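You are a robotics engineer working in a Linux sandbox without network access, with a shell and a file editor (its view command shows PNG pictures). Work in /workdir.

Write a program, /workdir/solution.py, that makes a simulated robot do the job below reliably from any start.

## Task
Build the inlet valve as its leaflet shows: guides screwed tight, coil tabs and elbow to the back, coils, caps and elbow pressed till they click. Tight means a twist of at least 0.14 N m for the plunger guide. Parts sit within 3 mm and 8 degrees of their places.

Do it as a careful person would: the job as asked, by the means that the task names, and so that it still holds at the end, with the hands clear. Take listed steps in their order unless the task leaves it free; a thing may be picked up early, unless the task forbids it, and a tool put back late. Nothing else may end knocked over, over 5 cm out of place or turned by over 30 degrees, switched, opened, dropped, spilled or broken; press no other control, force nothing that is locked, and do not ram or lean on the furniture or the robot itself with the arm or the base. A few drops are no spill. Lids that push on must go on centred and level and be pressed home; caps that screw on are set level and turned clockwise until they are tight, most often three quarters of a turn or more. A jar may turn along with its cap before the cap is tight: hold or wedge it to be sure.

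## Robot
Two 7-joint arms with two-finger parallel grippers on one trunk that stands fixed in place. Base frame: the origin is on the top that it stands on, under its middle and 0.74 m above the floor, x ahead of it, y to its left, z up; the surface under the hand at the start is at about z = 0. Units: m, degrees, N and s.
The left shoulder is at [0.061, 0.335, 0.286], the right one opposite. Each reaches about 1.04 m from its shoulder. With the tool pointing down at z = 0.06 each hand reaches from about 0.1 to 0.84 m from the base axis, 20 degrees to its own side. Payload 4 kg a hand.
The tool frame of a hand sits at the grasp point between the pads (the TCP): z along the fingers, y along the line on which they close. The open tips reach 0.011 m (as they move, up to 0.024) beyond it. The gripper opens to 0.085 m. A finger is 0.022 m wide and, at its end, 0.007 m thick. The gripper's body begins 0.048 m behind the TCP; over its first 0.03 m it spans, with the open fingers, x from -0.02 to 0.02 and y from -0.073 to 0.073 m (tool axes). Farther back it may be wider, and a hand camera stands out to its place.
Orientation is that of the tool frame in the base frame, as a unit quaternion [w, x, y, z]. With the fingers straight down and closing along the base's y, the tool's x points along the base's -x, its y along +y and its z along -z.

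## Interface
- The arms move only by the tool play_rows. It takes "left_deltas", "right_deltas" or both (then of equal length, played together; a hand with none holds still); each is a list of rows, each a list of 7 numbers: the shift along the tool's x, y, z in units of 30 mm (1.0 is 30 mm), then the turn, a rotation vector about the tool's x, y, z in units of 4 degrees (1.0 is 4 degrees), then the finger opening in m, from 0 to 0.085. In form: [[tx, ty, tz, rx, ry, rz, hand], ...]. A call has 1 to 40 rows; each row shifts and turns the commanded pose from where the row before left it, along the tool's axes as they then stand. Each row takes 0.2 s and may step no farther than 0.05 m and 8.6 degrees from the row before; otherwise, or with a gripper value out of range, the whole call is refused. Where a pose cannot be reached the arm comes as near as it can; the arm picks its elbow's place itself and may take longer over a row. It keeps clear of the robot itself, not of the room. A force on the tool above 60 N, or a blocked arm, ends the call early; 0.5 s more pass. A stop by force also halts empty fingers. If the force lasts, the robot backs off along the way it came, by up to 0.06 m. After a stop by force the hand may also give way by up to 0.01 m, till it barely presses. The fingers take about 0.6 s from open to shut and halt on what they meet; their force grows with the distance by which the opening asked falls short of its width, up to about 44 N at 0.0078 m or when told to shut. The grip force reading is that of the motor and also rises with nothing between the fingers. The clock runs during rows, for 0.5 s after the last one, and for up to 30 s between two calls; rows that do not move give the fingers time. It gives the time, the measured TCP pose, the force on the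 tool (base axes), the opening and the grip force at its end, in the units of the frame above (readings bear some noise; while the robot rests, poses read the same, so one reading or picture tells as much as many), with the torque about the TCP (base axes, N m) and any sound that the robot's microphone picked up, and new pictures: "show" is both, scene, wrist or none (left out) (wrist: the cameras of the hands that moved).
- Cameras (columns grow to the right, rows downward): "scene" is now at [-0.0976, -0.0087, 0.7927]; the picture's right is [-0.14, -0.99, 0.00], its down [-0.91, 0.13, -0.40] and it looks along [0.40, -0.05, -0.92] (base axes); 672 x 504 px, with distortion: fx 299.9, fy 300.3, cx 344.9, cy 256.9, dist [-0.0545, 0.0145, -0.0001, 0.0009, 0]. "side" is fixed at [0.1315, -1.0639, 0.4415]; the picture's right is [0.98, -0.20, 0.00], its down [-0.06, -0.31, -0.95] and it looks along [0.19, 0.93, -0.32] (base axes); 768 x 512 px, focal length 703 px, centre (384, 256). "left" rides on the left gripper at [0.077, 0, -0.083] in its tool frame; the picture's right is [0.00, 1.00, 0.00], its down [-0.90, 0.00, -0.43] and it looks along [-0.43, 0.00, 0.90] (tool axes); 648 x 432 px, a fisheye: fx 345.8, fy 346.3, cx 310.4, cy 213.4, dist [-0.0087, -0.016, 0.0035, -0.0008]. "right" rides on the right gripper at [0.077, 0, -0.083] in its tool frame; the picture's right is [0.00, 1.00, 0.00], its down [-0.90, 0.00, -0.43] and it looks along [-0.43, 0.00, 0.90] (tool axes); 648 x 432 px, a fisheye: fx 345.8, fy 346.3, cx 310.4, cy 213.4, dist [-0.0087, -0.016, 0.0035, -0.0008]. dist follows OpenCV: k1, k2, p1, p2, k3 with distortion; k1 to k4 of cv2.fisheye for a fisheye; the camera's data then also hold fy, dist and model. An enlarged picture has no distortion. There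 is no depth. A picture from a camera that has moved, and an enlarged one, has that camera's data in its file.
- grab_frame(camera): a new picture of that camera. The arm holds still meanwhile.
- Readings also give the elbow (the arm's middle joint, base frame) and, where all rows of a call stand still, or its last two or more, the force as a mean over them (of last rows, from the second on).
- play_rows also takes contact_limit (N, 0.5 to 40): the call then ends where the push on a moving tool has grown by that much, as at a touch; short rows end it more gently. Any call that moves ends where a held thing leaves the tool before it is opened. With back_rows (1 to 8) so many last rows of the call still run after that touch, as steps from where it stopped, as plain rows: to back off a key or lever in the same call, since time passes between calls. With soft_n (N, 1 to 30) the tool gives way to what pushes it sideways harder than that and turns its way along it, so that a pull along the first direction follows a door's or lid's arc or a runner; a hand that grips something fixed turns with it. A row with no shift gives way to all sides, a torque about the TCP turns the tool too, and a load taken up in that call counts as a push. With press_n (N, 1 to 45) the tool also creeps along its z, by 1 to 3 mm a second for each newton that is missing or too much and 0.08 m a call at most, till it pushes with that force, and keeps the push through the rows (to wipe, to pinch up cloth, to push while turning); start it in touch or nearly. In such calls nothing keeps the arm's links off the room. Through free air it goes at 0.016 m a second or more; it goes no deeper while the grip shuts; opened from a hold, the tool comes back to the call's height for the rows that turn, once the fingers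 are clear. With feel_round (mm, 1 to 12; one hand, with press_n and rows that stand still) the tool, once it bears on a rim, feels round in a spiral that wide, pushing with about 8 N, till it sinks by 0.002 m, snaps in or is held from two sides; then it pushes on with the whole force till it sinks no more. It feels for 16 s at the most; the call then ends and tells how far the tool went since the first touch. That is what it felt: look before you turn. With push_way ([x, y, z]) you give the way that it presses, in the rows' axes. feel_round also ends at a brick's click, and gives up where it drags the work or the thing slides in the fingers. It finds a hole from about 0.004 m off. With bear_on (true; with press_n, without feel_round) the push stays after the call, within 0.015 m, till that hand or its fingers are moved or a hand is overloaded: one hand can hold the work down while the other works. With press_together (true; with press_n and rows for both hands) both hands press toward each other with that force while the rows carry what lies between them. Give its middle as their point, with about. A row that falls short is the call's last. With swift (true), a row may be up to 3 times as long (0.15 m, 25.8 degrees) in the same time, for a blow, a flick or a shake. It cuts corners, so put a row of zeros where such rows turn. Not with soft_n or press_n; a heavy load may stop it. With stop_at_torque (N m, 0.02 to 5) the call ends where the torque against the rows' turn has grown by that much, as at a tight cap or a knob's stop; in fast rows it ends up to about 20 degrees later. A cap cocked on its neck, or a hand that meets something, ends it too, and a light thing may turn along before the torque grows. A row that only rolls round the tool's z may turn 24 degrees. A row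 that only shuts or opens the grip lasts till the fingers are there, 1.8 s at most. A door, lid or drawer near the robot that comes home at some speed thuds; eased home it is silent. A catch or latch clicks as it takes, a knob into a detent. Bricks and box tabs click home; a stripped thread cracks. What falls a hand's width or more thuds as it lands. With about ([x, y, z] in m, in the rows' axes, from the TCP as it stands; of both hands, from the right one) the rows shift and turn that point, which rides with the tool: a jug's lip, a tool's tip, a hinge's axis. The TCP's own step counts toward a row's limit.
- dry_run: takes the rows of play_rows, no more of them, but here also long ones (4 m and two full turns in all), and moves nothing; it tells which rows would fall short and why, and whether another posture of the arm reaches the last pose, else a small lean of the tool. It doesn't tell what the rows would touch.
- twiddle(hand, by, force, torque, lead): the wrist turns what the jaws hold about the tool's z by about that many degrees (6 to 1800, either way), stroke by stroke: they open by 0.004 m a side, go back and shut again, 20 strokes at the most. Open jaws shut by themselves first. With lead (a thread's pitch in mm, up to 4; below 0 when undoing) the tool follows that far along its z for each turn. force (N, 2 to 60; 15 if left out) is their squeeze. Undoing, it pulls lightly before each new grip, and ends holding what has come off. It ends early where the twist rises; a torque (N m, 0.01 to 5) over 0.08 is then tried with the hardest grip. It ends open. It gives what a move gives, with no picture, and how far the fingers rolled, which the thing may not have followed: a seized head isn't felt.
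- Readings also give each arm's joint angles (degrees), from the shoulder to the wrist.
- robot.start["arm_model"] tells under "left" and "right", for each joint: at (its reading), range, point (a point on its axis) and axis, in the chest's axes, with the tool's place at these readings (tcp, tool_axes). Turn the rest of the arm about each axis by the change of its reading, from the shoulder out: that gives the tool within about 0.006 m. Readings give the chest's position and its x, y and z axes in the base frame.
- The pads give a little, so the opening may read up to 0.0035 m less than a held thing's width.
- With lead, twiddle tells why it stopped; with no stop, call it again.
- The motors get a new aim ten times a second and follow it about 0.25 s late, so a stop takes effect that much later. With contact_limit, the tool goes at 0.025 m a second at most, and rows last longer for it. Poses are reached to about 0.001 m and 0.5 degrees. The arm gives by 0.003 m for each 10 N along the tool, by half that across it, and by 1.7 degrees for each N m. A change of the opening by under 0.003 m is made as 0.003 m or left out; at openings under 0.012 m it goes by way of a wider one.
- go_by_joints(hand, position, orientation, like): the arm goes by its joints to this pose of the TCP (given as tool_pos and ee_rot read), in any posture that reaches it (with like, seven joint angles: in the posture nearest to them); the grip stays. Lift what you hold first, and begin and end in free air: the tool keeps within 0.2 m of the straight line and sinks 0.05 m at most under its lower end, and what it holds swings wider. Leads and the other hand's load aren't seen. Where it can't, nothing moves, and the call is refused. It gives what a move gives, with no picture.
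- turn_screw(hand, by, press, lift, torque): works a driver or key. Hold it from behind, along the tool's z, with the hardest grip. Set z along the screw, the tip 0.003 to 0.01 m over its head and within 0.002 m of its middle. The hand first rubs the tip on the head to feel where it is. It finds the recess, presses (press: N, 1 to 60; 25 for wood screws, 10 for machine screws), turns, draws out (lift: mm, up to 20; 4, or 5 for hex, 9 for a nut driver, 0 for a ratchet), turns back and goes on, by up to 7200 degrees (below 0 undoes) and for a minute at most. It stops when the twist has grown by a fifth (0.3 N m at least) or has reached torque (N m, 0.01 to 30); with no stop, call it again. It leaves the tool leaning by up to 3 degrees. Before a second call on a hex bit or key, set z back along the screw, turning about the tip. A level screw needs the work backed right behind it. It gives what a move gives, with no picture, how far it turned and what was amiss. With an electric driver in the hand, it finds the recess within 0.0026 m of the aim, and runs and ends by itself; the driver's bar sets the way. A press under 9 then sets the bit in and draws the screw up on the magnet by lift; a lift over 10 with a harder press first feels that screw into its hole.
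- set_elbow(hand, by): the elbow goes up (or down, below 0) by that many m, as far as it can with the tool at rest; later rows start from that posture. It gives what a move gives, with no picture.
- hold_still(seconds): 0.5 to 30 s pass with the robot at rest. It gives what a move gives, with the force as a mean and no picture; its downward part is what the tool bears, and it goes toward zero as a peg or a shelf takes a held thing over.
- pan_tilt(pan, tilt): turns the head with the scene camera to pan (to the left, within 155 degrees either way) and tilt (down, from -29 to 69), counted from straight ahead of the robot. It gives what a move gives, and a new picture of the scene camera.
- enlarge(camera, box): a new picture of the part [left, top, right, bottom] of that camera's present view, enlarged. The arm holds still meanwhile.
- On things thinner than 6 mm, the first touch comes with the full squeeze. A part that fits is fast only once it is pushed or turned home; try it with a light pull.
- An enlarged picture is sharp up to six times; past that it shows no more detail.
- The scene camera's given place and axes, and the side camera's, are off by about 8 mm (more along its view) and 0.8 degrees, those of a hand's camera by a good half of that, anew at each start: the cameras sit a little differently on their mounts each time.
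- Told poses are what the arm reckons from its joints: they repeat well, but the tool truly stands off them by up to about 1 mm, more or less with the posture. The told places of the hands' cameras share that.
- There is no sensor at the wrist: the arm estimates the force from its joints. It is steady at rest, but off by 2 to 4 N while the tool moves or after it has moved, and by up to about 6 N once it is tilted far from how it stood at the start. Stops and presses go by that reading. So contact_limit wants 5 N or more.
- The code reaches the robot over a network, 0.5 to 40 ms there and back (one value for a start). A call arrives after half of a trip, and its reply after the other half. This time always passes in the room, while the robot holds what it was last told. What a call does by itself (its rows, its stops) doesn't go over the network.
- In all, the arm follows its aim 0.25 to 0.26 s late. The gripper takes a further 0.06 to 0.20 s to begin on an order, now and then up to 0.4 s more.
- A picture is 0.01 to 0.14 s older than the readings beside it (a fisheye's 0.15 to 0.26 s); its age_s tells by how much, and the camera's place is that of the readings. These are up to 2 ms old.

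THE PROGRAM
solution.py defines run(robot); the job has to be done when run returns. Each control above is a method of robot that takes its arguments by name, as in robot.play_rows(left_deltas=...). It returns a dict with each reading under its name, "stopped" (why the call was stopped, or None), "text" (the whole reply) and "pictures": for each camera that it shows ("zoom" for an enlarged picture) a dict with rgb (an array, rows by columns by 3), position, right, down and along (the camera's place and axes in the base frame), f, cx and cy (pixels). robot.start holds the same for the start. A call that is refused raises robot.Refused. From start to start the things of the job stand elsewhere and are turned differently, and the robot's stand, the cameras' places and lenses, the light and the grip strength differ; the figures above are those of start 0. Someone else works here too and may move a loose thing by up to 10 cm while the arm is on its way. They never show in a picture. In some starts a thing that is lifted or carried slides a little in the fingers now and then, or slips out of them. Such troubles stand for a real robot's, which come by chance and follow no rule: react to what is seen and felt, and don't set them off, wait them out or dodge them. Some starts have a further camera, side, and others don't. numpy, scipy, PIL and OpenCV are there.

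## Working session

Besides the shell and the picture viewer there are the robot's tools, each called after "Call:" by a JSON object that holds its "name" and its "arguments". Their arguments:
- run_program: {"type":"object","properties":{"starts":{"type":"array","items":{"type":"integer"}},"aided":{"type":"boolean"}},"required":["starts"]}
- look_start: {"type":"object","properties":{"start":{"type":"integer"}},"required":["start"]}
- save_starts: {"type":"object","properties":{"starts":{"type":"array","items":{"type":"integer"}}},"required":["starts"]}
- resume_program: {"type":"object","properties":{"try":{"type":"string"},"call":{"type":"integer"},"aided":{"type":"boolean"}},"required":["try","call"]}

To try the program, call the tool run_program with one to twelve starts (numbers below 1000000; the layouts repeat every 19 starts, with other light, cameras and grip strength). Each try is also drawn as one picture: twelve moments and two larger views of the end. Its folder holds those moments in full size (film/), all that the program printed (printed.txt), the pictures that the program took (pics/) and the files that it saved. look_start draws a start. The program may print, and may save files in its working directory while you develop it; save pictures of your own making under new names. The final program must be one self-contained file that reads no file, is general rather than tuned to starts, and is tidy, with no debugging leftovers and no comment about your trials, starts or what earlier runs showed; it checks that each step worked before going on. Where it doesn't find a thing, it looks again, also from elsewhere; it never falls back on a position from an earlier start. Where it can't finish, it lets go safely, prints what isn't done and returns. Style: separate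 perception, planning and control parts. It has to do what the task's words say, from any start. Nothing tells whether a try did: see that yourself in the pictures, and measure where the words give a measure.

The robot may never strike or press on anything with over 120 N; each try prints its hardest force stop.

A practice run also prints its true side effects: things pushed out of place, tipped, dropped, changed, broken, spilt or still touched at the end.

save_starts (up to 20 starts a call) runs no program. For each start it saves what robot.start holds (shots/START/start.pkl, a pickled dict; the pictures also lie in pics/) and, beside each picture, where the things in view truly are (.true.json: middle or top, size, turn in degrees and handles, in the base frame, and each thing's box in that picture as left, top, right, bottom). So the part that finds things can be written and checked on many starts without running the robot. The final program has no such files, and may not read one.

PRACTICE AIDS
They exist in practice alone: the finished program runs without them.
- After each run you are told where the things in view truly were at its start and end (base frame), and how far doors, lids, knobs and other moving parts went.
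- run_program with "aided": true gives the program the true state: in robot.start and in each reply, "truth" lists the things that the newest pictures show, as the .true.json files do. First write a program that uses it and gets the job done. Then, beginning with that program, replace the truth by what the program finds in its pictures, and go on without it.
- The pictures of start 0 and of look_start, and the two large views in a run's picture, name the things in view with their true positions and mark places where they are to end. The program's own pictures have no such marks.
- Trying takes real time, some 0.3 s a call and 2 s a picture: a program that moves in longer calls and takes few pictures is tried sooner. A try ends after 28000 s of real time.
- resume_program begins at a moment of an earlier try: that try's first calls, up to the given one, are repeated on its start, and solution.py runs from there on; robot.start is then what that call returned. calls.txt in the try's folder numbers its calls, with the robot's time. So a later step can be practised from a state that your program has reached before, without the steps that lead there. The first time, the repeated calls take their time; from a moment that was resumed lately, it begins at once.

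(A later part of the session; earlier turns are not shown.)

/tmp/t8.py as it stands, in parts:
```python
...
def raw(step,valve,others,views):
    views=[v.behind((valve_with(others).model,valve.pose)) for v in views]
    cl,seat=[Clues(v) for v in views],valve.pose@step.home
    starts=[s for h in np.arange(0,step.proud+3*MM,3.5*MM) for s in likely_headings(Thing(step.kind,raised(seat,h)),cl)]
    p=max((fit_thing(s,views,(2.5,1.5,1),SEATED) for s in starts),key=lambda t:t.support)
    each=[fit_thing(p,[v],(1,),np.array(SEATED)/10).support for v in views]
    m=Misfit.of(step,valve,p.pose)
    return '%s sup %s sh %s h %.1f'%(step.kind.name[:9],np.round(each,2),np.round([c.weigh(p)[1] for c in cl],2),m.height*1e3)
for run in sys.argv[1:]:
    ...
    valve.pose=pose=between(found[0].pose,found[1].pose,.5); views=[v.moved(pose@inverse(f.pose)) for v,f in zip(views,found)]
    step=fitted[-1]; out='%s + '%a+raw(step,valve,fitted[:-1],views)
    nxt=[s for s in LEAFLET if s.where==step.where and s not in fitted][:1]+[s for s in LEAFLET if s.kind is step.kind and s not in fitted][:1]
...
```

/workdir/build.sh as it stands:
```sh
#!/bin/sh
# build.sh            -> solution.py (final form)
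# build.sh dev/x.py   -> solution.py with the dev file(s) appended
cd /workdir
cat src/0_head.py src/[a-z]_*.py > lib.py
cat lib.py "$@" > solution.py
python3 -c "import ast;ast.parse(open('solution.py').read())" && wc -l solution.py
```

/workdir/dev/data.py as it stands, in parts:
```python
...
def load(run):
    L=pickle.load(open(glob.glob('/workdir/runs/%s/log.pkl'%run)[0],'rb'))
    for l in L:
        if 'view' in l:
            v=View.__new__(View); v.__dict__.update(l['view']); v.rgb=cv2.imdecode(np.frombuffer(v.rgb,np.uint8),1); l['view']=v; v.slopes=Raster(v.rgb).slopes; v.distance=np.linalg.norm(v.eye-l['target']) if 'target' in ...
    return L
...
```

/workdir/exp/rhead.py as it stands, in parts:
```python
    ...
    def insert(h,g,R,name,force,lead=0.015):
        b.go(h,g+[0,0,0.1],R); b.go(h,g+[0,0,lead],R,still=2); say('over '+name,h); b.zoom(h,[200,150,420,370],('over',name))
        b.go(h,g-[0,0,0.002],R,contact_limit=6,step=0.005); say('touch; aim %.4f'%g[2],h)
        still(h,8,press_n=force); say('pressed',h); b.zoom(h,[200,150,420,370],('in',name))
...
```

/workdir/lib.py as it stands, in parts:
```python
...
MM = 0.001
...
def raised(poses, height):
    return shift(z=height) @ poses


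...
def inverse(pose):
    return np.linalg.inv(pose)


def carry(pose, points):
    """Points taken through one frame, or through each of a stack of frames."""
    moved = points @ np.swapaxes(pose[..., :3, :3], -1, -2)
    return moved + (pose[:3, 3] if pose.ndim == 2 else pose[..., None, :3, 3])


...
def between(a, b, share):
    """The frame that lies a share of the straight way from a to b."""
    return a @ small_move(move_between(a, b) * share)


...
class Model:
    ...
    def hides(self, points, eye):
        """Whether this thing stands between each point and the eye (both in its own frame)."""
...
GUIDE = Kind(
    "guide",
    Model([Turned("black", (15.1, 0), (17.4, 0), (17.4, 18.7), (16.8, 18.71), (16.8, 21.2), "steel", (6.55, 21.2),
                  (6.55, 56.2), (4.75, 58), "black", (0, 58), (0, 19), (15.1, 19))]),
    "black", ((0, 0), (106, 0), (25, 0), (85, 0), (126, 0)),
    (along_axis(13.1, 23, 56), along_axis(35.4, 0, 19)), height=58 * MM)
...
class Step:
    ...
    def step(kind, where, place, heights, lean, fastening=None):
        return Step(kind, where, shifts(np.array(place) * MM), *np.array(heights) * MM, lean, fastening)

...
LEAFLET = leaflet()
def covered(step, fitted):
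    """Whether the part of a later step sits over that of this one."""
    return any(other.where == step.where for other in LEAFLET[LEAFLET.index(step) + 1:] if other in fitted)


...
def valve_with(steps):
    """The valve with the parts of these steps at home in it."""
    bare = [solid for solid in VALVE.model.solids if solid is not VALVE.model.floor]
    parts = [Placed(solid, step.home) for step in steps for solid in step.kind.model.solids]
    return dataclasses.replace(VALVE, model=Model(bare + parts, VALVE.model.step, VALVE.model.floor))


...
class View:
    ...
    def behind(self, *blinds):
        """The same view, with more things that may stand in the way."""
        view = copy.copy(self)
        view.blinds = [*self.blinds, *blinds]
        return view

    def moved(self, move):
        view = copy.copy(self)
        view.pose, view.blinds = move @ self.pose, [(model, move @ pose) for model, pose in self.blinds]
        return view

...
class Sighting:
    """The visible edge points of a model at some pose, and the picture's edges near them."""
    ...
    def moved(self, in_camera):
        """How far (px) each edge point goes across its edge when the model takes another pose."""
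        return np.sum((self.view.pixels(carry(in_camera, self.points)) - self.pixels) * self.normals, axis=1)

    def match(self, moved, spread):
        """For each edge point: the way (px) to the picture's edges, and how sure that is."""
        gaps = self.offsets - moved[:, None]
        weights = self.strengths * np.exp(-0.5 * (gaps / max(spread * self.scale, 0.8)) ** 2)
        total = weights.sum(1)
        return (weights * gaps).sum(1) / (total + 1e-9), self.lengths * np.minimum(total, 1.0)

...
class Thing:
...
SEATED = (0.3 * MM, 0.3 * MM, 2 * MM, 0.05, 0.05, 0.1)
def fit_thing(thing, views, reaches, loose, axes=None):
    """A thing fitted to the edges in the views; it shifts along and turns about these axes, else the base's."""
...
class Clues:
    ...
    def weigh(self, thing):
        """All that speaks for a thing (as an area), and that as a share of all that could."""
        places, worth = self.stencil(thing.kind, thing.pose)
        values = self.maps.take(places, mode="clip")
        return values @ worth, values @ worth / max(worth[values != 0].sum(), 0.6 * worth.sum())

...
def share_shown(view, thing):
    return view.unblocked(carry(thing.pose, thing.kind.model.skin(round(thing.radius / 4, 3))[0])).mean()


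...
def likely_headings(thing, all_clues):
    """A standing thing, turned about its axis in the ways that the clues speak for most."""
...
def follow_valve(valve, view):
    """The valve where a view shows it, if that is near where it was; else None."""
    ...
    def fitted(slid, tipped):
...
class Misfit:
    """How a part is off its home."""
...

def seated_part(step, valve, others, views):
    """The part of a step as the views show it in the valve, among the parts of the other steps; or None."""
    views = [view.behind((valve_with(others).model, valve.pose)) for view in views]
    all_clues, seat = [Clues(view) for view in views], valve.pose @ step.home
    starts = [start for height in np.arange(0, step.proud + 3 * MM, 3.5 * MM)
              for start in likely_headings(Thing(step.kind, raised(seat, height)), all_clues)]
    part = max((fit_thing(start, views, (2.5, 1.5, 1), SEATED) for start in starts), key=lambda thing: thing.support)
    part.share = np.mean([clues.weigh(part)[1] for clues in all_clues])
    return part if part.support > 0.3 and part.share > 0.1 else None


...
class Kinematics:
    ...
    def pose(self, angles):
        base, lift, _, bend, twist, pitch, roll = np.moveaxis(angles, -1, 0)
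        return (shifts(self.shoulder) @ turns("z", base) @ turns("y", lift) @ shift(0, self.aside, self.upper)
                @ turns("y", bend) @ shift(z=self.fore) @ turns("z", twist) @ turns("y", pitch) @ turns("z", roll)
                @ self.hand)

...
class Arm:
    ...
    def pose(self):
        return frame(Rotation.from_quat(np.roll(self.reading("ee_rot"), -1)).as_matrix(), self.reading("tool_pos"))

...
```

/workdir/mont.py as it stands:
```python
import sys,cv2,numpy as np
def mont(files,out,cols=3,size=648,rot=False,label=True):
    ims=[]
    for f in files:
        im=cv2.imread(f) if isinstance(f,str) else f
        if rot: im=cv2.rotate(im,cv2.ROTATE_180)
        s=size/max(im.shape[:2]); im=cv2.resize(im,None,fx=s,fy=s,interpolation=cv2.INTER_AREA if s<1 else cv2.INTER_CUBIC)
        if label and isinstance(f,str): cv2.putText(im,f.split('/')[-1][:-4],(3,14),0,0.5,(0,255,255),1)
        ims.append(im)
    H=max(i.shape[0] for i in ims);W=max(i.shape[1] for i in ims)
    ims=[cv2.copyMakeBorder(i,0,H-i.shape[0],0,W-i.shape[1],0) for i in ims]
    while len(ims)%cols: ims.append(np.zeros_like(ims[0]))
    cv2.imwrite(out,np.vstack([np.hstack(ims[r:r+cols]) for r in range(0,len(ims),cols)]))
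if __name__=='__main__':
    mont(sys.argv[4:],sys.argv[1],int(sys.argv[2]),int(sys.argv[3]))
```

View /workdir/pics/a.png

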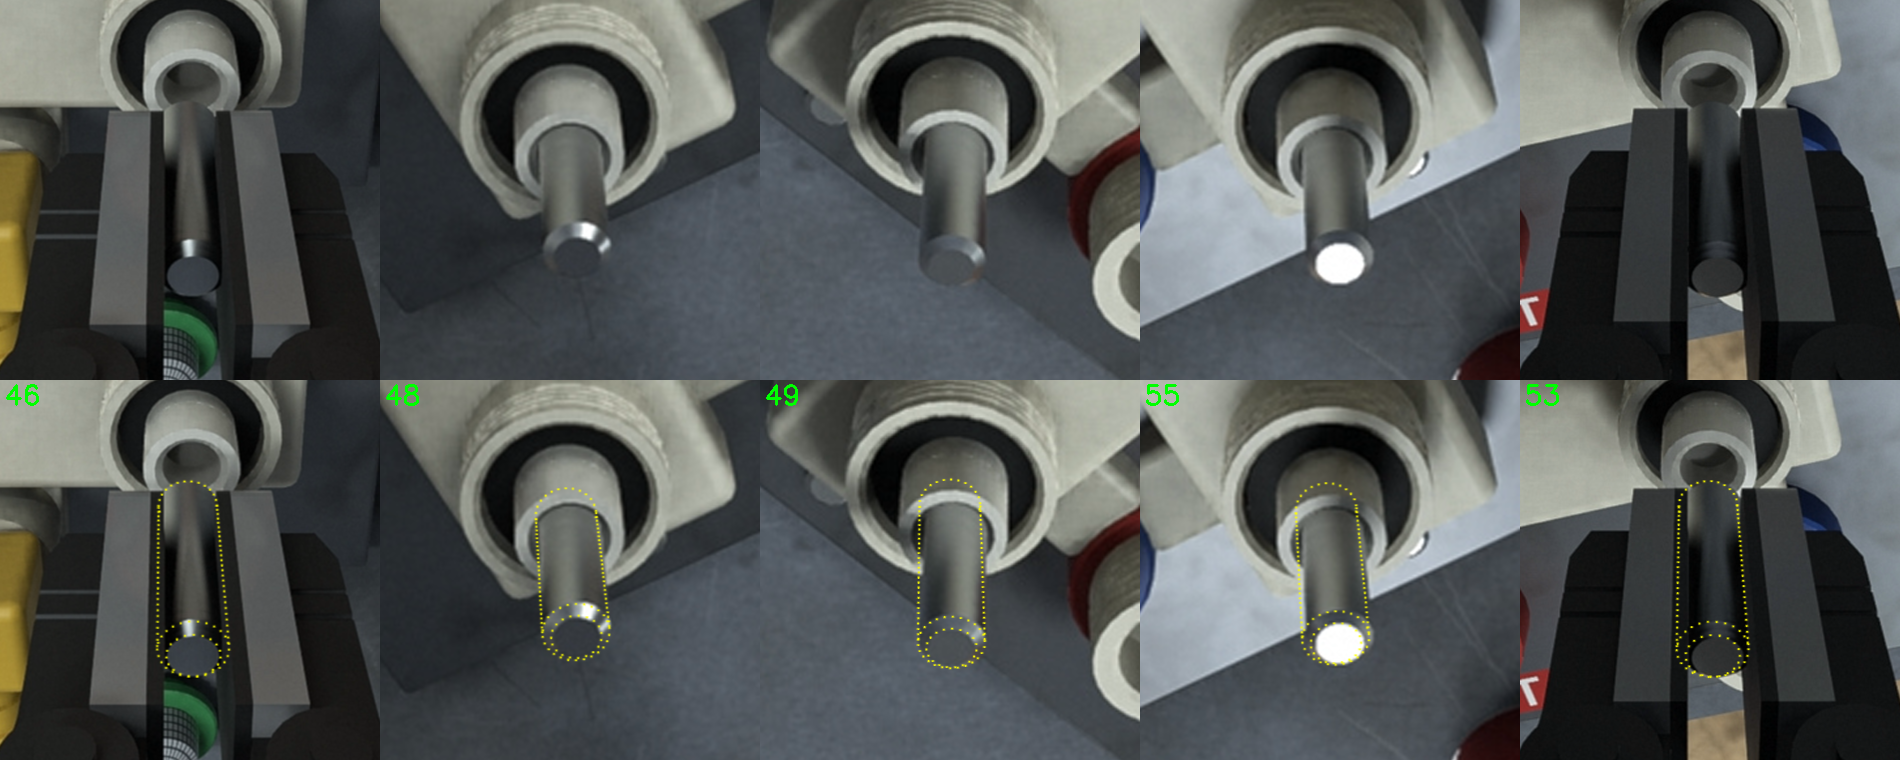

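```bash
cd /workdir && python3 - <<'E'
s=open('/tmp/t8.py').read()
s=s.replace("    m=Misfit.of","""    th=[]
    for v in views0:
        S=Sighting(v,valve_with(others).model,inverse(v.pose)@valve.pose,1*MM); loc=inverse(p.pose)
        hid=step.kind.model.hides(carry(loc@valve.pose,S.points),carry(loc,v.eye))
        th.append(S.match(np.zeros(len(S.points)),.25*MM)[1][hid].sum()/max(S.lengths[hid].sum(),3))
    m=Misfit.of""").replace("    views=[v.behind(","    views0=views; views=[v.behind(").replace("sh %s h %.1f'%(step.kind.name[:9],np.round(each,2),np.round([c.weigh(p)[1] for c in cl],2),m.height*1e3)","th %s'%(step.kind.name[:9],np.round(each,2),np.round(th,2))")
s=s.replace("    step=fitted[-1];","    if fitted[-1].kind is GUIDE and int(a)>118: continue\n    step=fitted[-1];")
open('/tmp/t8.py','w').write(s)
E
python3 /tmp/t8.py 023_start41 022_start0
```

```text
24 + elbow sup [0.67 0.55] th [0.03 0.04]
27 + elbow sup [0.61 0.66] th [0.05 0.05]
34 + diaphragm sup [0.68 0.59] th [0.18 0.08]   - plunger sup [0.12 0.09] th [0.23 0.38]   - diaphragm sup [0.2  0.18] th [0.19 0.21]
41 + diaphragm sup [0.54 0.63] th [0.2  0.15]   - plunger sup [0.15 0.23] th [0.38 0.27]
48 + plunger sup [0.38 0.32] th [0.06 0.03]   - guide sup [0.16 0.16] th [0.43 0.42]   - plunger sup [0.18 0.16] th [0.47 0.24]
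55 + plunger sup [0.66 0.63] th [0.01 0.01]   - guide sup [0.13 0.15] th [0.37 0.41]
57 + plunger sup [0.45 0.49] th [0.01 0.06]   - guide sup [0.17 0.14] th [0.42 0.43]
59 + plunger sup [0.4 0.6] th [0.05 0.01]   - guide sup [0.17 0.16] th [0.45 0.4 ]
76 + guide sup [0.55 0.58] th [0.09 0.08]   - red coil sup [0.11 0.09] th [0.52 0.45]   - guide sup [0.15 0.15] th [0.44 0.43]
80 + guide sup [0.5  0.56] th [0.03 0.09]   - red coil sup [0.13 0.18] th [0.48 0.47]   - guide sup [0.15 0.13] th [0.42 0.37]
39 + elbow sup [0.64 0.72] th [0.04 0.04]
47 + diaphragm sup [0.64 0.62] th [0.13 0.16]   - plunger sup [0.12 0.12] th [0.54 0.38]   - diaphragm sup [0.18 0.21] th [0.14 0.35]
54 + diaphragm sup [0.64 0.64] th [0.06 0.28]   - plunger sup [0.1  0.07] th [0.25 0.46]
63 + diaphragm sup [0.71 0.62] th [0.   0.12]   - plunger sup [0.28 0.1 ] th [0.52 0.56]
71 + plunger sup [0.65 0.55] th [0.01 0.02]   - guide sup [0.16 0.14] th [0.53 0.54]   - plunger sup [0.07 0.13] th [0.37 0.5 ]
89 + plunger sup [0.45 0.66] th [0.04 0.03]   - guide sup [0.12 0.21] th [0.52 0.57]   - plunger sup [0.1  0.09] th [0.26 0.22]
104 + plunger sup [0.66 0.65] th [0.12 0.02]   - guide sup [0.16 0.15] th [0.51 0.36]
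117 + guide sup [0.58 0.59] th [0.08 0.07]   - red coil sup [0.2  0.23] th [0.57 0.55]   - guide sup [0.1  0.19] th [0.36 0.44]
173 + red coil sup [0.67 0.72] th [0.06 0.02]
181 + blue coil sup [0.69 0.69] th [0.02 0.03]
188 + screen sup [0.59 0.68] th [0.23 0.22]   - red cap sup [0.22 0.18] th [0.61 0.49]   - screen sup [0.14 0.15] th [0.69 0.67]
195 + screen sup [0.65 0.61] th [0.16 0.16]   - blue cap sup [0.22 0.24] th [0.53 0.67]
203 + red cap sup [0.77 0.75] th [0.08 0.04]
211 + blue cap sup [0.74 0.73] th [0.05 0.05]
```

```bash
cd /workdir && python3 - <<'E'
s=open('src/d_studying.py').read(); i=s.index('def seated_part')
s=s[:i]+'''def presence(part, rest, view):
    """How much a view speaks for a part: its edges should show, and those of the rest behind it should not."""
    part = fit_thing(part, [view.behind(rest)], (1.5, 1), SEATED)
    behind, own = Sighting(view, rest[0], inverse(view.pose) @ rest[1], 1 * MM), inverse(part.pose)
    hidden = part.kind.model.hides(carry(own @ rest[1], behind.points), carry(own, view.eye))
    shown = behind.match(np.zeros(len(hidden)), 0.25 * MM)[1]
    return part.support - shown[hidden].sum() / max(behind.lengths[hidden].sum(), 3.0)


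def seated_part(step, valve, others, views):
    """The part of a step as the views show it in the valve, among the parts of the other steps; or None."""
    rest, seat = (valve_with(others).model, valve.pose), valve.pose @ step.home
    partial, all_clues = [view.behind(rest) for view in views], [] if step.kind.round else list(map(Clues, views))
    starts = [start for height in np.arange(0, step.proud + 3 * MM, 3.5 * MM)
              for start in likely_headings(Thing(step.kind, raised(seat, height)), all_clues)]
    part = max((fit_thing(start, partial, (2.5, 1.5, 1), SEATED) for start in starts), key=lambda thing: thing.support)
    part.share = np.mean([presence(part, rest, view) for view in views])
    return part if part.share > 0.15 else None


def seems_gone(step, valve, others, views):
    """Whether views that should show the part of a step in the valve fail to."""
    part, rest = Thing(step.kind, valve.pose @ step.home), (valve_with(others).model, valve.pose)
    return any(presence(part, rest, view) < 0.1 for view in views if share_shown(view.behind(rest), part) > 0.25)
'''
open('src/d_studying.py','w').write(s)
E
sh build.sh dev/rec.py; cat > /tmp/t9.py <<'E'
import sys; sys.path.insert(0,'/workdir/dev')
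from data import *
import lib,re
for run in sys.argv[1:]:
  L=load(run)
  for a,b in re.findall(r'seated v\[(\d+), (\d+)\]',open('/workdir/runs/%s/log.txt'%run).read()):
    l=L[int(a)]; fitted=tuple(LEAFLET[i] for i in l['fitted']); valve=Thing(valve_with(fitted),l['valve'])
    views=[L[int(i)]['view'] for i in (a,b)]; found=[follow_valve(valve,v) for v in views]
    if not all(found) or not fitted or 118<int(a)<170: continue
    valve.pose=pose=between(found[0].pose,found[1].pose,.5); views=[v.moved(pose@inverse(f.pose)) for v,f in zip(views,found)]
    p=seated_part(fitted[-1],valve,fitted[:-1],views); o=[]
    for s in fitted[:-1]:
        if not s.fastening and not covered(s,fitted):
            rest=(valve_with(tuple(x for x in fitted if x is not s)).model,pose); t=Thing(s.kind,pose@s.home)
            o+=['%s %.2f/%.2f'%(s.kind.name[:4],presence(t,rest,v),share_shown(v.behind(rest),t)) for v in views]
    print(a,fitted[-1].kind.name,p and round(p.share,2),*o)
E
python3 /tmp/t9.py 023_start41 022_start0
```

```text
2466 solution.py
24 elbow 0.61
27 elbow 0.6
34 diaphragm 0.51
41 diaphragm 0.47 diap 0.52/0.91 diap 0.52/0.90
48 plunger 0.34 diap 0.49/1.00 diap 0.59/0.96
55 plunger 0.65 plun 0.66/0.91 plun 0.27/0.85
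57 plunger 0.46 plun 0.35/0.87 plun 0.44/0.85
59 plunger 0.49 plun 0.29/0.85 plun 0.34/0.85
76 guide 0.5 plun 0.36/0.94 plun 0.44/0.88
80 guide 0.51 plun 0.51/0.90 plun 0.66/0.85
39 elbow 0.66
47 diaphragm 0.48
54 diaphragm 0.49 diap 0.68/0.97 diap 0.49/0.95
63 diaphragm 0.62 diap 0.53/0.95 diap 0.46/0.94
71 plunger 0.59 diap 0.46/0.93 diap 0.58/0.94
89 plunger 0.52 diap 0.46/0.95 diap 0.51/0.94
104 plunger 0.64 plun 0.63/0.93 plun 0.41/0.84
117 guide 0.52 plun 0.66/0.84 plun 0.47/0.90
173 red coil 0.66
181 blue coil 0.66
188 screen 0.42
195 screen 0.48 scre 0.49/0.97 scre 0.34/0.65
203 red cap 0.72 scre 0.38/0.81 scre 0.44/0.79
211 blue cap 0.7
```

Call:
{"name": "run_program", "arguments": {"starts": [58,59,61,62,63,66,67,72], "aided": true}}

```text
start 58: the program ran to its end; ended at 1698 s after 1060 calls; force stops 0; side effects: none; picture: runs/024_start58/film.png
truly, at the start (base frame, m): valve diaphragm middle [0.259, 0.273, 0.019], turned -165.0 degrees; steel plunger middle [0.166, -0.135, 0.004], turned -90.0 degrees; filter screen middle [0.31, 0.276, 0.021], turned 25.0 degrees; valve diaphragm middle [0.333, -0.13, 0.019], turned 8.0 degrees; steel plunger middle [0.312, 0.22, 0.026], turned -29.0 degrees; filter screen middle [0.401, -0.225, 0.021], turned 7.0 degrees; plunger guide middle [0.26, 0.123, 0.025], turned -3.0 degrees; red coil middle [0.15, -0.317, 0.016], turned 99.0 degrees; red dust cap middle [0.164, 0.111, 0.017], turned 57.0 degrees; plunger guide middle [0.282, -0.172, 0.025], turned -88.0 degrees; blue coil middle [0.426, -0.041, 0.027], turned -30.0 degrees; blue dust cap middle [0.299, -0.361, 0.028], turned -22.0 degrees; outlet elbow middle [0.451, 0.134, 0.02], turned 69.0 degrees; valve job board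 middle [0.341, -0.03, 0.017], turned -90.0 degrees; valve leaflet middle [0.617, -0.287, 0.133], turned -90.0 degrees; valve body middle [0.271, -0.03, 0.034], turned -90.0 degrees
truly, at the end (base frame, m): valve diaphragm middle [0.286, -0.065, 0.059], turned -168.0 degrees; steel plunger middle [0.286, -0.065, 0.073], turned -87.0 degrees; filter screen middle [0.24, 0.004, 0.055], turned 24.0 degrees; valve diaphragm middle [0.288, 0.004, 0.059], turned 4.0 degrees; steel plunger middle [0.287, 0.004, 0.073], turned -30.0 degrees; filter screen middle [0.239, -0.064, 0.056], turned 6.0 degrees; plunger guide middle [0.288, 0.003, 0.078], turned 151.0 degrees; red coil middle [0.296, 0.003, 0.086], turned -91.0 degrees; red dust cap middle [0.24, 0.004, 0.052], turned 55.0 degrees; plunger guide middle [0.287, -0.065, 0.078], turned -175.0 degrees; blue coil middle [0.295, -0.065, 0.086], turned -91.0 degrees; blue dust cap middle [0.239, -0.064, 0.052], turned -30.0 degrees; outlet elbow middle [0.331, -0.031, 0.052], turned -91.0 degrees
Setback: go_by_joints was refused: it found no way there; nothing moved.
The valve is built.

start 59: the program ran to its end; ended at 1855 s after 1184 calls; force stops 0; side effects: none; picture: runs/024_start59/film.png
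truly, at the start (base frame, m): valve diaphragm middle [0.137, 0.24, 0.008], turned -95.0 degrees; steel plunger middle [0.149, 0.035, 0.015], turned 160.0 degrees; filter screen middle [0.433, 0.241, 0.021], turned -36.0 degrees; valve diaphragm middle [0.367, -0.092, 0.019], turned -50.0 degrees; steel plunger middle [0.29, 0.403, 0.026], turned -8.0 degrees; filter screen middle [0.335, -0.262, 0.021], turned 90.0 degrees; plunger guide middle [0.161, 0.151, 0.014], turned 113.0 degrees; red coil middle [0.276, -0.059, 0.027], turned -166.0 degrees; red dust cap middle [0.237, 0.211, 0.028], turned -80.0 degrees; plunger guide middle [0.107, -0.136, 0.014], turned 22.0 degrees; blue coil middle [0.432, 0.058, 0.027], turned 117.0 degrees; blue dust cap middle [0.286, -0.178, 0.028], turned -42.0 degrees; outlet elbow middle [0.398, 0.141, 0.02], turned -120.0 degrees; valve leaflet middle [0.62, -0.196, 0.133], turned -90.0 degrees; valve job board middle [0.341, 0.07, 0.017], turned -90.0 degrees; valve body middle [0.271, 0.07, 0.034], turned -90.0 degrees
truly, at the end (base frame, m): valve diaphragm middle [0.287, 0.104, 0.059], turned -96.0 degrees; steel plunger middle [0.287, 0.104, 0.073], turned 160.0 degrees; filter screen middle [0.239, 0.104, 0.055], turned -37.0 degrees; valve diaphragm middle [0.287, 0.037, 0.059], turned -49.0 degrees; steel plunger middle [0.287, 0.037, 0.073], turned -9.0 degrees; filter screen middle [0.239, 0.036, 0.055], turned 135.0 degrees; plunger guide middle [0.287, 0.036, 0.078], turned -110.0 degrees; red coil middle [0.295, 0.104, 0.086], turned -91.0 degrees; red dust cap middle [0.239, 0.104, 0.052], turned -87.0 degrees; plunger guide middle [0.287, 0.104, 0.078], turned -53.0 degrees; blue coil middle [0.295,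 0.036, 0.086], turned -90.0 degrees; blue dust cap middle [0.239, 0.036, 0.052], turned -42.0 degrees; outlet elbow middle [0.331, 0.07, 0.052], turned -91.0 degrees
Setback: the left arm was stopped on its way: stopped in row 1 (left hand): the held thing left the tool; the commanded pose is now the measured one.
Setback: the left arm was stopped on its way: stopped in row 4 (left hand): the held thing left the tool; the commanded pose is now the measured one.
Setback: the red cap is not where it was.
The valve is built.

start 61: the program ran to its end; ended at 4372 s after 3023 calls; force stops 0; side effects: none; picture: runs/024_start61/film.png
truly, at the start (base frame, m): valve diaphragm middle [0.174, 0.175, 0.013], turned -89.0 degrees; steel plunger middle [0.233, 0.069, 0.026], turned 141.0 degrees; filter screen middle [0.331, 0.229, 0.021], turned 74.0 degrees; valve diaphragm middle [0.288, -0.344, 0.019], turned 66.0 degrees; steel plunger middle [0.37, 0.022, 0.026], turned -159.0 degrees; filter screen middle [0.425, -0.195, 0.021], turned 79.0 degrees; plunger guide middle [0.141, 0.248, 0.014], turned 127.0 degrees; red coil middle [0.15, -0.217, 0.016], turned 119.0 degrees; red dust cap middle [0.14, -0.09, 0.017], turned -8.0 degrees; plunger guide middle [0.144, -0.42, 0.014], turned 152.0 degrees; blue coil middle [0.406, -0.034, 0.027], turned -59.0 degrees; blue dust cap middle [0.365, -0.392, 0.028], turned -89.0 degrees; outlet elbow middle [0.399, 0.121, 0.02], turned 131.0 degrees; valve leaflet middle [0.615, -0.328, 0.133], turned -91.0 degrees; valve body middle [0.271, -0.08, 0.034], turned -90.0 degrees; valve job board middle [0.341, -0.08, 0.017], turned -90.0 degrees
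truly, at the end (base frame, m): valve diaphragm middle [0.285, -0.117, 0.059], turned -30.0 degrees; steel plunger middle [0.286, -0.048, 0.073], turned 126.0 degrees; filter screen middle [0.331, 0.229, 0.021], turned 74.0 degrees; valve diaphragm middle [0.286, -0.048, 0.059], turned 95.0 degrees; steel plunger middle [0.301, -0.094, 0.047], turned -133.0 degrees; filter screen middle [0.425, -0.195, 0.021], turned 79.0 degrees; plunger guide middle [0.145, 0.251, 0.014], turned 81.0 degrees; red coil middle [0.15, -0.217, 0.016], turned 119.0 degrees; red dust cap middle [0.14, -0.09, 0.017], turned -8.0 degrees; plunger guide middle [0.144, -0.42, 0.014], turned 152.0 degrees; blue coil middle [0.406, -0.034, 0.027], turned -59.0 degrees; blue dust cap middle [0.365, -0.392, 0.028], turned -89.0 degrees; outlet elbow middle [0.329, -0.083, 0.052], turned -89.0 degrees
Setback: the diaphragm (red seat) does not go in.
Setback: the plunger (red seat) is not at home.
Setback: the fingers did not shut well on the plunger.
Setback: the fingers did not shut well on the plunger.
Setback: the fingers did not shut well on the plunger.
Setback: no plunger is to be seen.
Setback: the fingers did not shut well on the plunger.
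Setback: the fingers did not shut well on the plunger.
Setback: the fingers did not shut well on the plunger.
Setback: the fingers did not shut well on the plunger.
Giving up: too many setbacks.
Not done: plunger (blue seat), guide (red seat), guide (blue seat), red coil (red seat), blue coil (blue seat), screen (red inlet), screen (blue inlet), red cap (red inlet), blue cap (blue inlet)

start 62: the program ran to its end; ended at 6014 s after 4308 calls; force stops 0; side effects: none; picture: runs/024_start62/film.png
truly, at the start (base frame, m): valve diaphragm middle [0.192, -0.206, 0.019], turned 35.0 degrees; steel plunger middle [0.155, -0.209, 0.015], turned 81.0 degrees; filter screen middle [0.399, 0.028, 0.021], turned -121.0 degrees; valve diaphragm middle [0.375, -0.212, 0.019], turned 109.0 degrees; steel plunger middle [0.311, 0.27, 0.026], turned 65.0 degrees; filter screen middle [0.376, -0.31, 0.021], turned -121.0 degrees; plunger guide middle [0.165, 0.014, 0.018], turned -115.0 degrees; red coil middle [0.147, -0.396, 0.016], turned 150.0 degrees; red dust cap middle [0.152, -0.014, 0.017], turned -90.0 degrees; plunger guide middle [0.137, -0.134, 0.014], turned -160.0 degrees; blue coil middle [0.365, 0.203, 0.027], turned 127.0 degrees; blue dust cap middle [0.346, -0.395, 0.028], turned 136.0 degrees; outlet elbow middle [0.374, 0.138, 0.02], turned -44.0 degrees; valve leaflet middle [0.617, -0.347, 0.133], turned -92.0 degrees; valve job board middle [0.341, -0.08, 0.017], turned -90.0 degrees; valve body middle [0.271, -0.08, 0.034], turned -90.0 degrees
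truly, at the end (base frame, m): valve diaphragm middle [0.287, -0.046, 0.059], turned 45.0 degrees; steel plunger middle [0.287, -0.046, 0.073], turned 55.0 degrees; filter screen middle [0.399, 0.028, 0.021], turned -121.0 degrees; valve diaphragm middle [0.287, -0.114, 0.059], turned 110.0 degrees; steel plunger middle [0.311, 0.27, 0.026], turned 65.0 degrees; filter screen middle [0.376, -0.31, 0.021], turned -121.0 degrees; plunger guide middle [0.165, 0.014, 0.018], turned -115.0 degrees; red coil middle [0.147, -0.396, 0.016], turned 150.0 degrees; red dust cap middle [0.152, -0.014, 0.017], turned -90.0 degrees; plunger guide middle [0.137, -0.134, 0.014], turned -160.0 degrees; blue coil middle [0.365, 0.203, 0.027], turned 127.0 degrees; blue dust cap middle [0.346, -0.395, 0.028], turned 136.0 degrees; outlet elbow middle [0.331, -0.08, 0.052], turned -91.0 degrees
Setback: no plunger is to be seen.
Setback: the fingers did not shut well on the plunger.
Setback: no plunger is to be seen.
Setback: the fingers did not shut well on the plunger.
Setback: the fingers did not shut well on the plunger.
Setback: the fingers did not shut well on the plunger.
Setback: no plunger is to be seen.
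Setback: no plunger is to be seen.
Setback: the fingers did not shut well on the plunger.
Setback: the fingers did not shut well on the plunger.
Setback: no plunger is to be seen.
Giving up: too many setbacks.
Not done: plunger (blue seat), guide (red seat), guide (blue seat), red coil (red seat), blue coil (blue seat), screen (red inlet), screen (blue inlet), red cap (red inlet), blue cap (blue inlet)

start 63: the program ran to its end; ended at 1505 s after 957 calls; force stops 0; side effects: none; picture: runs/024_start63/film.png
truly, at the start (base frame, m): valve diaphragm middle [0.185, 0.244, 0.019], turned 172.0 degrees; steel plunger middle [0.149, 0.001, 0.015], turned 28.0 degrees; filter screen middle [0.446, 0.154, 0.021], turned -159.0 degrees; valve diaphragm middle [0.374, -0.093, 0.019], turned 12.0 degrees; steel plunger middle [0.29, 0.111, 0.026], turned -15.0 degrees; filter screen middle [0.389, -0.229, 0.021], turned -121.0 degrees; plunger guide middle [0.159, 0.076, 0.014], turned -53.0 degrees; red coil middle [0.153, -0.12, 0.016], turned 175.0 degrees; red dust cap middle [0.129, 0.185, 0.017], turned -7.0 degrees; plunger guide middle [0.18, -0.264, 0.018], turned -11.0 degrees; blue coil middle [0.375, 0.297, 0.027], turned 103.0 degrees; blue dust cap middle [0.342, -0.273, 0.028], turned -96.0 degrees; outlet elbow middle [0.391, 0.225, 0.02], turned 114.0 degrees; valve leaflet middle [0.621, -0.253, 0.133], turned -90.0 degrees; valve job board middle [0.341, 0.02, 0.017], turned -90.0 degrees; valve body middle [0.271, 0.02, 0.034], turned -90.0 degrees
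truly, at the end (base frame, m): valve diaphragm middle [0.287, 0.054, 0.059], turned 170.0 degrees; steel plunger middle [0.288, 0.054, 0.073], turned 27.0 degrees; filter screen middle [0.238, -0.013, 0.055], turned -161.0 degrees; valve diaphragm middle [0.286, -0.014, 0.059], turned 10.0 degrees; steel plunger middle [0.286, -0.014, 0.073], turned -17.0 degrees; filter screen middle [0.24, 0.055, 0.055], turned -123.0 degrees; plunger guide middle [0.287, 0.054, 0.078], turned 173.0 degrees; red coil middle [0.296, 0.054, 0.086], turned -92.0 degrees; red dust cap middle [0.239, 0.055, 0.052], turned -9.0 degrees; plunger guide middle [0.286, -0.014, 0.078], turned 159.0 degrees; blue coil middle [0.294, -0.014, 0.086], turned -92.0 degrees; blue dust cap middle [0.238, -0.013, 0.052], turned -99.0 degrees; outlet elbow middle [0.33, 0.018, 0.052], turned -94.0 degrees
The valve is built.

start 66: the program ran to its end; ended at 2611 s after 1734 calls; force stops 0; side effects: none; picture: runs/024_start66/film.png
truly, at the start (base frame, m): valve diaphragm middle [0.16, 0.251, 0.009], turned 105.0 degrees; steel plunger middle [0.165, -0.104, 0.004], turned 88.0 degrees; filter screen middle [0.319, 0.173, 0.021], turned 77.0 degrees; valve diaphragm middle [0.379, -0.171, 0.019], turned 169.0 degrees; steel plunger middle [0.336, 0.236, 0.026], turned -64.0 degrees; filter screen middle [0.417, -0.066, 0.021], turned -169.0 degrees; plunger guide middle [0.165, 0.313, 0.014], turned -125.0 degrees; red coil middle [0.155, -0.031, 0.016], turned -38.0 degrees; red dust cap middle [0.144, 0.175, 0.016], turned 101.0 degrees; plunger guide middle [0.175, -0.299, 0.021], turned -179.0 degrees; blue coil middle [0.416, 0.093, 0.027], turned 167.0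 degrees; blue dust cap middle [0.388, -0.26, 0.028], turned 43.0 degrees; outlet elbow middle [0.374, 0.297, 0.02], turned 171.0 degrees; valve body middle [0.271, 0.02, 0.034], turned -90.0 degrees; valve job board middle [0.341, 0.02, 0.017], turned -90.0 degrees; valve leaflet middle [0.611, -0.25, 0.133], turned -90.0 degrees
truly, at the end (base frame, m): valve diaphragm middle [0.288, -0.014, 0.059], turned -75.0 degrees; steel plunger middle [0.288, -0.014, 0.073], turned 85.0 degrees; filter screen middle [0.319, 0.173, 0.021], turned 77.0 degrees; valve diaphragm middle [0.289, 0.054, 0.059], turned 165.0 degrees; steel plunger middle [0.29, 0.054, 0.073], turned -65.0 degrees; filter screen middle [0.417, -0.066, 0.021], turned -170.0 degrees; plunger guide middle [0.289, 0.054, 0.078], turned -164.0 degrees; red coil middle [0.155, -0.031, 0.016], turned -38.0 degrees; red dust cap middle [0.144, 0.175, 0.016], turned 101.0 degrees; plunger guide middle [0.288, -0.014, 0.078], turned 174.0 degrees; blue coil middle [0.416, 0.093, 0.027], turned 167.0 degrees; blue dust cap middle [0.388, -0.26, 0.028], turned 42.0 degrees; outlet elbow middle [0.332, 0.019, 0.052], turned -89.0 degrees
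Setback: the valve is not where it was.
Setback: the diaphragm (blue seat) does not go in.
Setback: the hand met something on its way down to the guide.
Setback: the hand met something on its way down to the guide.
Setback: the hand met something on its way down to the guide.
Setback: go_by_joints was refused: it found no way there; nothing moved.
Setback: no guide is to be seen.
Setback: the guide (blue seat) is not tight.
Setback: the guide (blue seat) is not tight.
Setback: the guide (blue seat) is not tight.
Giving up: too many setbacks.
Not done: guide (blue seat), red coil (red seat), blue coil (blue seat), screen (red inlet), screen (blue inlet), red cap (red inlet), blue cap (blue inlet)

start 67: the program ran to its end; ended at 2402 s after 1547 calls; force stops 1, the hardest at 60 N; side effects: none; picture: runs/024_start67/film.png
truly, at the start (base frame, m): valve diaphragm middle [0.151, 0.28, 0.009], turned 84.0 degrees; steel plunger middle [0.169, -0.16, 0.015], turned 84.0 degrees; filter screen middle [0.31, 0.321, 0.021], turned -92.0 degrees; valve diaphragm middle [0.364, -0.096, 0.019], turned -104.0 degrees; steel plunger middle [0.364, 0.277, 0.026], turned 24.0 degrees; filter screen middle [0.349, -0.256, 0.021], turned 146.0 degrees; plunger guide middle [0.238, 0.386, 0.025], turned -113.0 degrees; red coil middle [0.266, -0.205, 0.027], turned -42.0 degrees; red dust cap middle [0.146, 0.328, 0.016], turned 84.0 degrees; plunger guide middle [0.143, 0.001, 0.014], turned -158.0 degrees; blue coil middle [0.431, 0.291, 0.027], turned 179.0 degrees; blue dust cap middle [0.415, -0.024, 0.028], turned -111.0 degrees; outlet elbow middle [0.311, 0.26, 0.02], turned -140.0 degrees; valve body middle [0.271, 0.07, 0.034], turned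 -90.0 degrees; valve job board middle [0.341, 0.07, 0.017], turned -90.0 degrees; valve leaflet middle [0.617, -0.19, 0.133], turned -90.0 degrees
truly, at the end (base frame, m): valve diaphragm middle [0.316, 0.03, 0.059], turned -76.0 degrees; steel plunger middle [0.316, 0.03, 0.073], turned 82.0 degrees; filter screen middle [0.269, 0.099, 0.056], turned -92.0 degrees; valve diaphragm middle [0.316, 0.098, 0.059], turned -104.0 degrees; steel plunger middle [0.317, 0.098, 0.073], turned 23.0 degrees; filter screen middle [0.268, 0.031, 0.055], turned 160.0 degrees; plunger guide middle [0.317, 0.098, 0.078], turned 125.0 degrees; red coil middle [0.325, 0.098, 0.086], turned -91.0 degrees; red dust cap middle [0.269, 0.099, 0.052], turned 109.0 degrees; plunger guide middle [0.316, 0.03, 0.078], turned -153.0 degrees; blue coil middle [0.324, 0.03, 0.086], turned -94.0 degrees; blue dust cap middle [0.268, 0.031, 0.052], turned -112.0 degrees; outlet elbow middle [0.36, 0.064, 0.052], turned -91.0 degrees
Setback: the elbow (outlet) does not go in.
Setback: the elbow (outlet) does not go in.
Setback: the right arm does not reach its goal.
Setback: the right arm does not reach its goal.
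Setback: the right arm does not reach its goal.
Setback: the right arm does not reach its goal.
The valve is built.

start 72: the program ran to its end; ended at 1931 s after 1232 calls; force stops 0; side effects: none; picture: runs/024_start72/film.png
truly, at the start (base frame, m): valve diaphragm middle [0.202, 0.117, 0.019], turned 168.0 degrees; steel plunger middle [0.261, -0.342, 0.026], turned -158.0 degrees; filter screen middle [0.465, 0.048, 0.021], turned 48.0 degrees; valve diaphragm middle [0.287, -0.384, 0.019], turned -44.0 degrees; steel plunger middle [0.416, -0.119, 0.026], turned 121.0 degrees; filter screen middle [0.331, -0.198, 0.021], turned 2.0 degrees; plunger guide middle [0.128, 0.153, 0.014], turned 159.0 degrees; red coil middle [0.142, -0.309, 0.013], turned 107.0 degrees; red dust cap middle [0.212, 0.24, 0.028], turned -92.0 degrees; plunger guide middle [0.175, -0.417, 0.018], turned -20.0 degrees; blue coil middle [0.408, -0.05, 0.027], turned -59.0 degrees; blue dust cap middle [0.424, -0.158, 0.028], turned 176.0 degrees; outlet elbow middle [0.386, 0.135, 0.02], turned -38.0 degrees; valve leaflet middle [0.611, -0.35, 0.133], turned -90.0 degrees; valve job board middle [0.341, -0.08, 0.017], turned -90.0 degrees; valve body middle [0.271, -0.08, 0.034], turned -90.0 degrees
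truly, at the end (base frame, m): valve diaphragm middle [0.287, -0.114, 0.059], turned 95.0 degrees; steel plunger middle [0.287, -0.047, 0.073], turned -158.0 degrees; filter screen middle [0.24, -0.046, 0.056], turned 48.0 degrees; valve diaphragm middle [0.287, -0.047, 0.059], turned -50.0 degrees; steel plunger middle [0.287, -0.115, 0.073], turned 120.0 degrees; filter screen middle [0.238, -0.114, 0.056], turned 2.0 degrees; plunger guide middle [0.287, -0.046, 0.078], turned -98.0 degrees; red coil middle [0.295, -0.046, 0.086], turned -90.0 degrees; red dust cap middle [0.239, -0.046, 0.052], turned -78.0 degrees; plunger guide middle [0.286, -0.114, 0.078], turned 123.0 degrees; blue coil middle [0.295, -0.115, 0.086], turned -92.0 degrees; blue dust cap middle [0.238, -0.114, 0.052], turned 176.0 degrees; outlet elbow middle [0.33, -0.081, 0.052], turned -93.0 degrees
Setback: the diaphragm (red seat) is not at home.
Setback: the diaphragm (red seat) does not go in.
The valve is built.
```

```bash
cd /workdir; for s in 58 59 61 62 63 66 67 72; do echo "-- $s" $(grep "=== DO" runs/024_start$s/log.txt | tail -n 1 | awk '{print "cpu",$2,"MB",$NF}') elbow-lines $(grep -c ELBOW runs/024_start$s/log.txt); grep -n "SETBACK" runs/024_start$s/log.txt | awk -F'SETBACK' '{split($1,a,":"); print a[1] ":" substr($2,1,44)}' | head -14 | tr '\n' ';'; echo; done; grep -h ELBOW runs/024*/log.txt | sort -k5 | cut -c12-140 | sed 's/  */ /g' | head -20
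```

```text
-- 58 cpu 118 MB 317 elbow-lines 5
123: go_by_joints was refused: it found no way t;
-- 59 cpu 135 MB 335 elbow-lines 2
175: the left arm was stopped on its way: stoppe;255: the left arm was stopped on its way: stoppe;339: the red cap is not where it was call 1036;
-- 61 cpu 403 MB 390 elbow-lines 8
61: the diaphragm (red seat) does not go in cal;137: the plunger (red seat) is not at home call ;203: the right arm does not reach its goal call ;214: the fingers did not shut well on the plunge;251: the right arm does not reach its goal call ;267: the fingers did not shut well on the plunge;291: the fingers did not shut well on the plunge;327: no plunger is to be seen call 1691;336: the right arm does not reach its goal call ;340: the right arm does not reach its goal call ;348: the right arm does not reach its goal call ;377: the fingers did not shut well on the plunge;433: the fingers did not shut well on the plunge;455: the fingers did not shut well on the plunge;
-- 62 cpu 436 MB 419 elbow-lines 31
94: no plunger is to be seen call 409;105: the fingers did not shut well on the plunge;129: the right arm does not reach its goal call ;172: no plunger is to be seen call 951;200: the fingers did not shut well on the plunge;235: the fingers did not shut well on the plunge;282: the right arm does not reach its goal call ;293: the right arm does not reach its goal call ;298: the right arm does not reach its goal call ;308: the fingers did not shut well on the plunge;347: the right arm does not reach its goal call ;365: no plunger is to be seen call 2404;381: the right arm does not reach its goal call ;439: no plunger is to be seen call 3044;
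-- 63 cpu 102 MB 297 elbow-lines 4

-- 66 cpu 212 MB 387 elbow-lines 9
17: the valve is not where it was call 130;131: the diaphragm (blue seat) does not go in ca;243: the hand met something on its way down to t;261: the hand met something on its way down to t;279: the hand met something on its way down to t;310: go_by_joints was refused: it found no way t;319: go_by_joints was refused: it found no way t;346: no guide is to be seen call 1400;395: the guide (blue seat) is not tight call 154;429: the guide (blue seat) is not tight call 162;463: the guide (blue seat) is not tight call 172;464: too many setbacks call 1727;
-- 67 cpu 157 MB 308 elbow-lines 9
38: the elbow (outlet) does not go in call 173;44: the valve is not where it was call 193;75: the elbow (outlet) does not go in call 271;157: the right arm does not reach its goal call ;183: the right arm does not reach its goal call ;209: the right arm does not reach its goal call ;243: the right arm does not reach its goal call ;
-- 72 cpu 131 MB 335 elbow-lines 3
73: the diaphragm (red seat) is not at home cal;104: the diaphragm (red seat) does not go in cal;
 ELBOW right [ 18.2 -35.2 584. ] top 675.2 [ 100.2 44.1 80.3 115.7 131.5 -62.1 -165.8]
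 ELBOW right [ 229. -130.1 616. ] top 694.4 [ 52.3 37.5 89.1 115.1 143.4 -69.8 -146.7]
 ELBOW right [ 23.9 5. 538.2] top 617.9 [ 97.7 52.3 66.1 88.6 139.8 -80.4 -157.2]
 ELBOW right [ 238.1 -667. 464. ] top 566.6 [115.5 -65.6 128.5 138.4 -0.4 23.9 120.1]
 ELBOW right [ 255.9 -702. 284.8] top 484.9 [-61. 90.9 -61. 133.3 21.3 3.3 91.2]
 ELBOW right [ 259. -628.9 507. ] top 568.9 [121. -58.9 138.2 139.2 -23.8 25.6 145.7]
 ELBOW right [ 260. -693.7 353.8] top 533.5 [-60. 81.5 -62.3 135.4 -46.3 6.6 152.2]
 ELBOW right [ 265. -697. 280.1] top 452.4 [-59.7 91.5 -55.1 131.6 -42.9 5. 159.8]
 ELBOW right [ 283. -644. 454.8] top 519.3 [122.9 -66.8 142.4 137.7 -22.9 20.2 150.1]
 ELBOW right [ 29. 39.9 485.2] top 615.4 [ 96.5 61. 78.7 91.1 -62.4 58.3 -175.2]
 ELBOW right [ 291.9 -517. 583.1] top 656.3 [-37.1 45.8 -60.1 138.2 11.1 0.3 74.2]
 ELBOW right [ 295. -170. 595.9] top 680.5 [ 36.5 41.6 80. 122.5 133.2 -71.3 -171. ]
 ELBOW right [ 298.9 -167.8 591.9] top 667.1 [ 36.1 42.5 72.2 115.3 141.7 -72. -153.5]
 ELBOW right [ 309. -148.1 572.9] top 633.0 [ 37.6 47.7 -55.3 97.5 46.9 38.2 175.3]
 ELBOW right [ 315.9 -163.1 574.9] top 638.4 [ 34.7 47.4 -57. 100. 47.7 37.8 175. ]
 ELBOW right [ 317.1 -146.9 564. ] top 632.4 [ 37.1 49.3 -57.9 97. 50. 40.2 172.5]
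 ELBOW right [ 320. -193.1 587.1] top 663.7 [ 29.6 45.2 -70.5 91.4 43.6 59.4 140.4]
 ELBOW right [ 323. -183.9 580.3] top 657.1 [ 30.9 46.4 -69.1 87.9 43.4 60.9 141.5]
 ELBOW right [ 326. -183.9 577.9] top 659.1 [ 30.7 46.9 -71.1 89.1 45.3 60.9 141. ]
 ELBOW right [ 335. -194.8 575.2] top 666.2 [ 28. 47.5 -75.9 90.9 48. 62.7 175.3]
```

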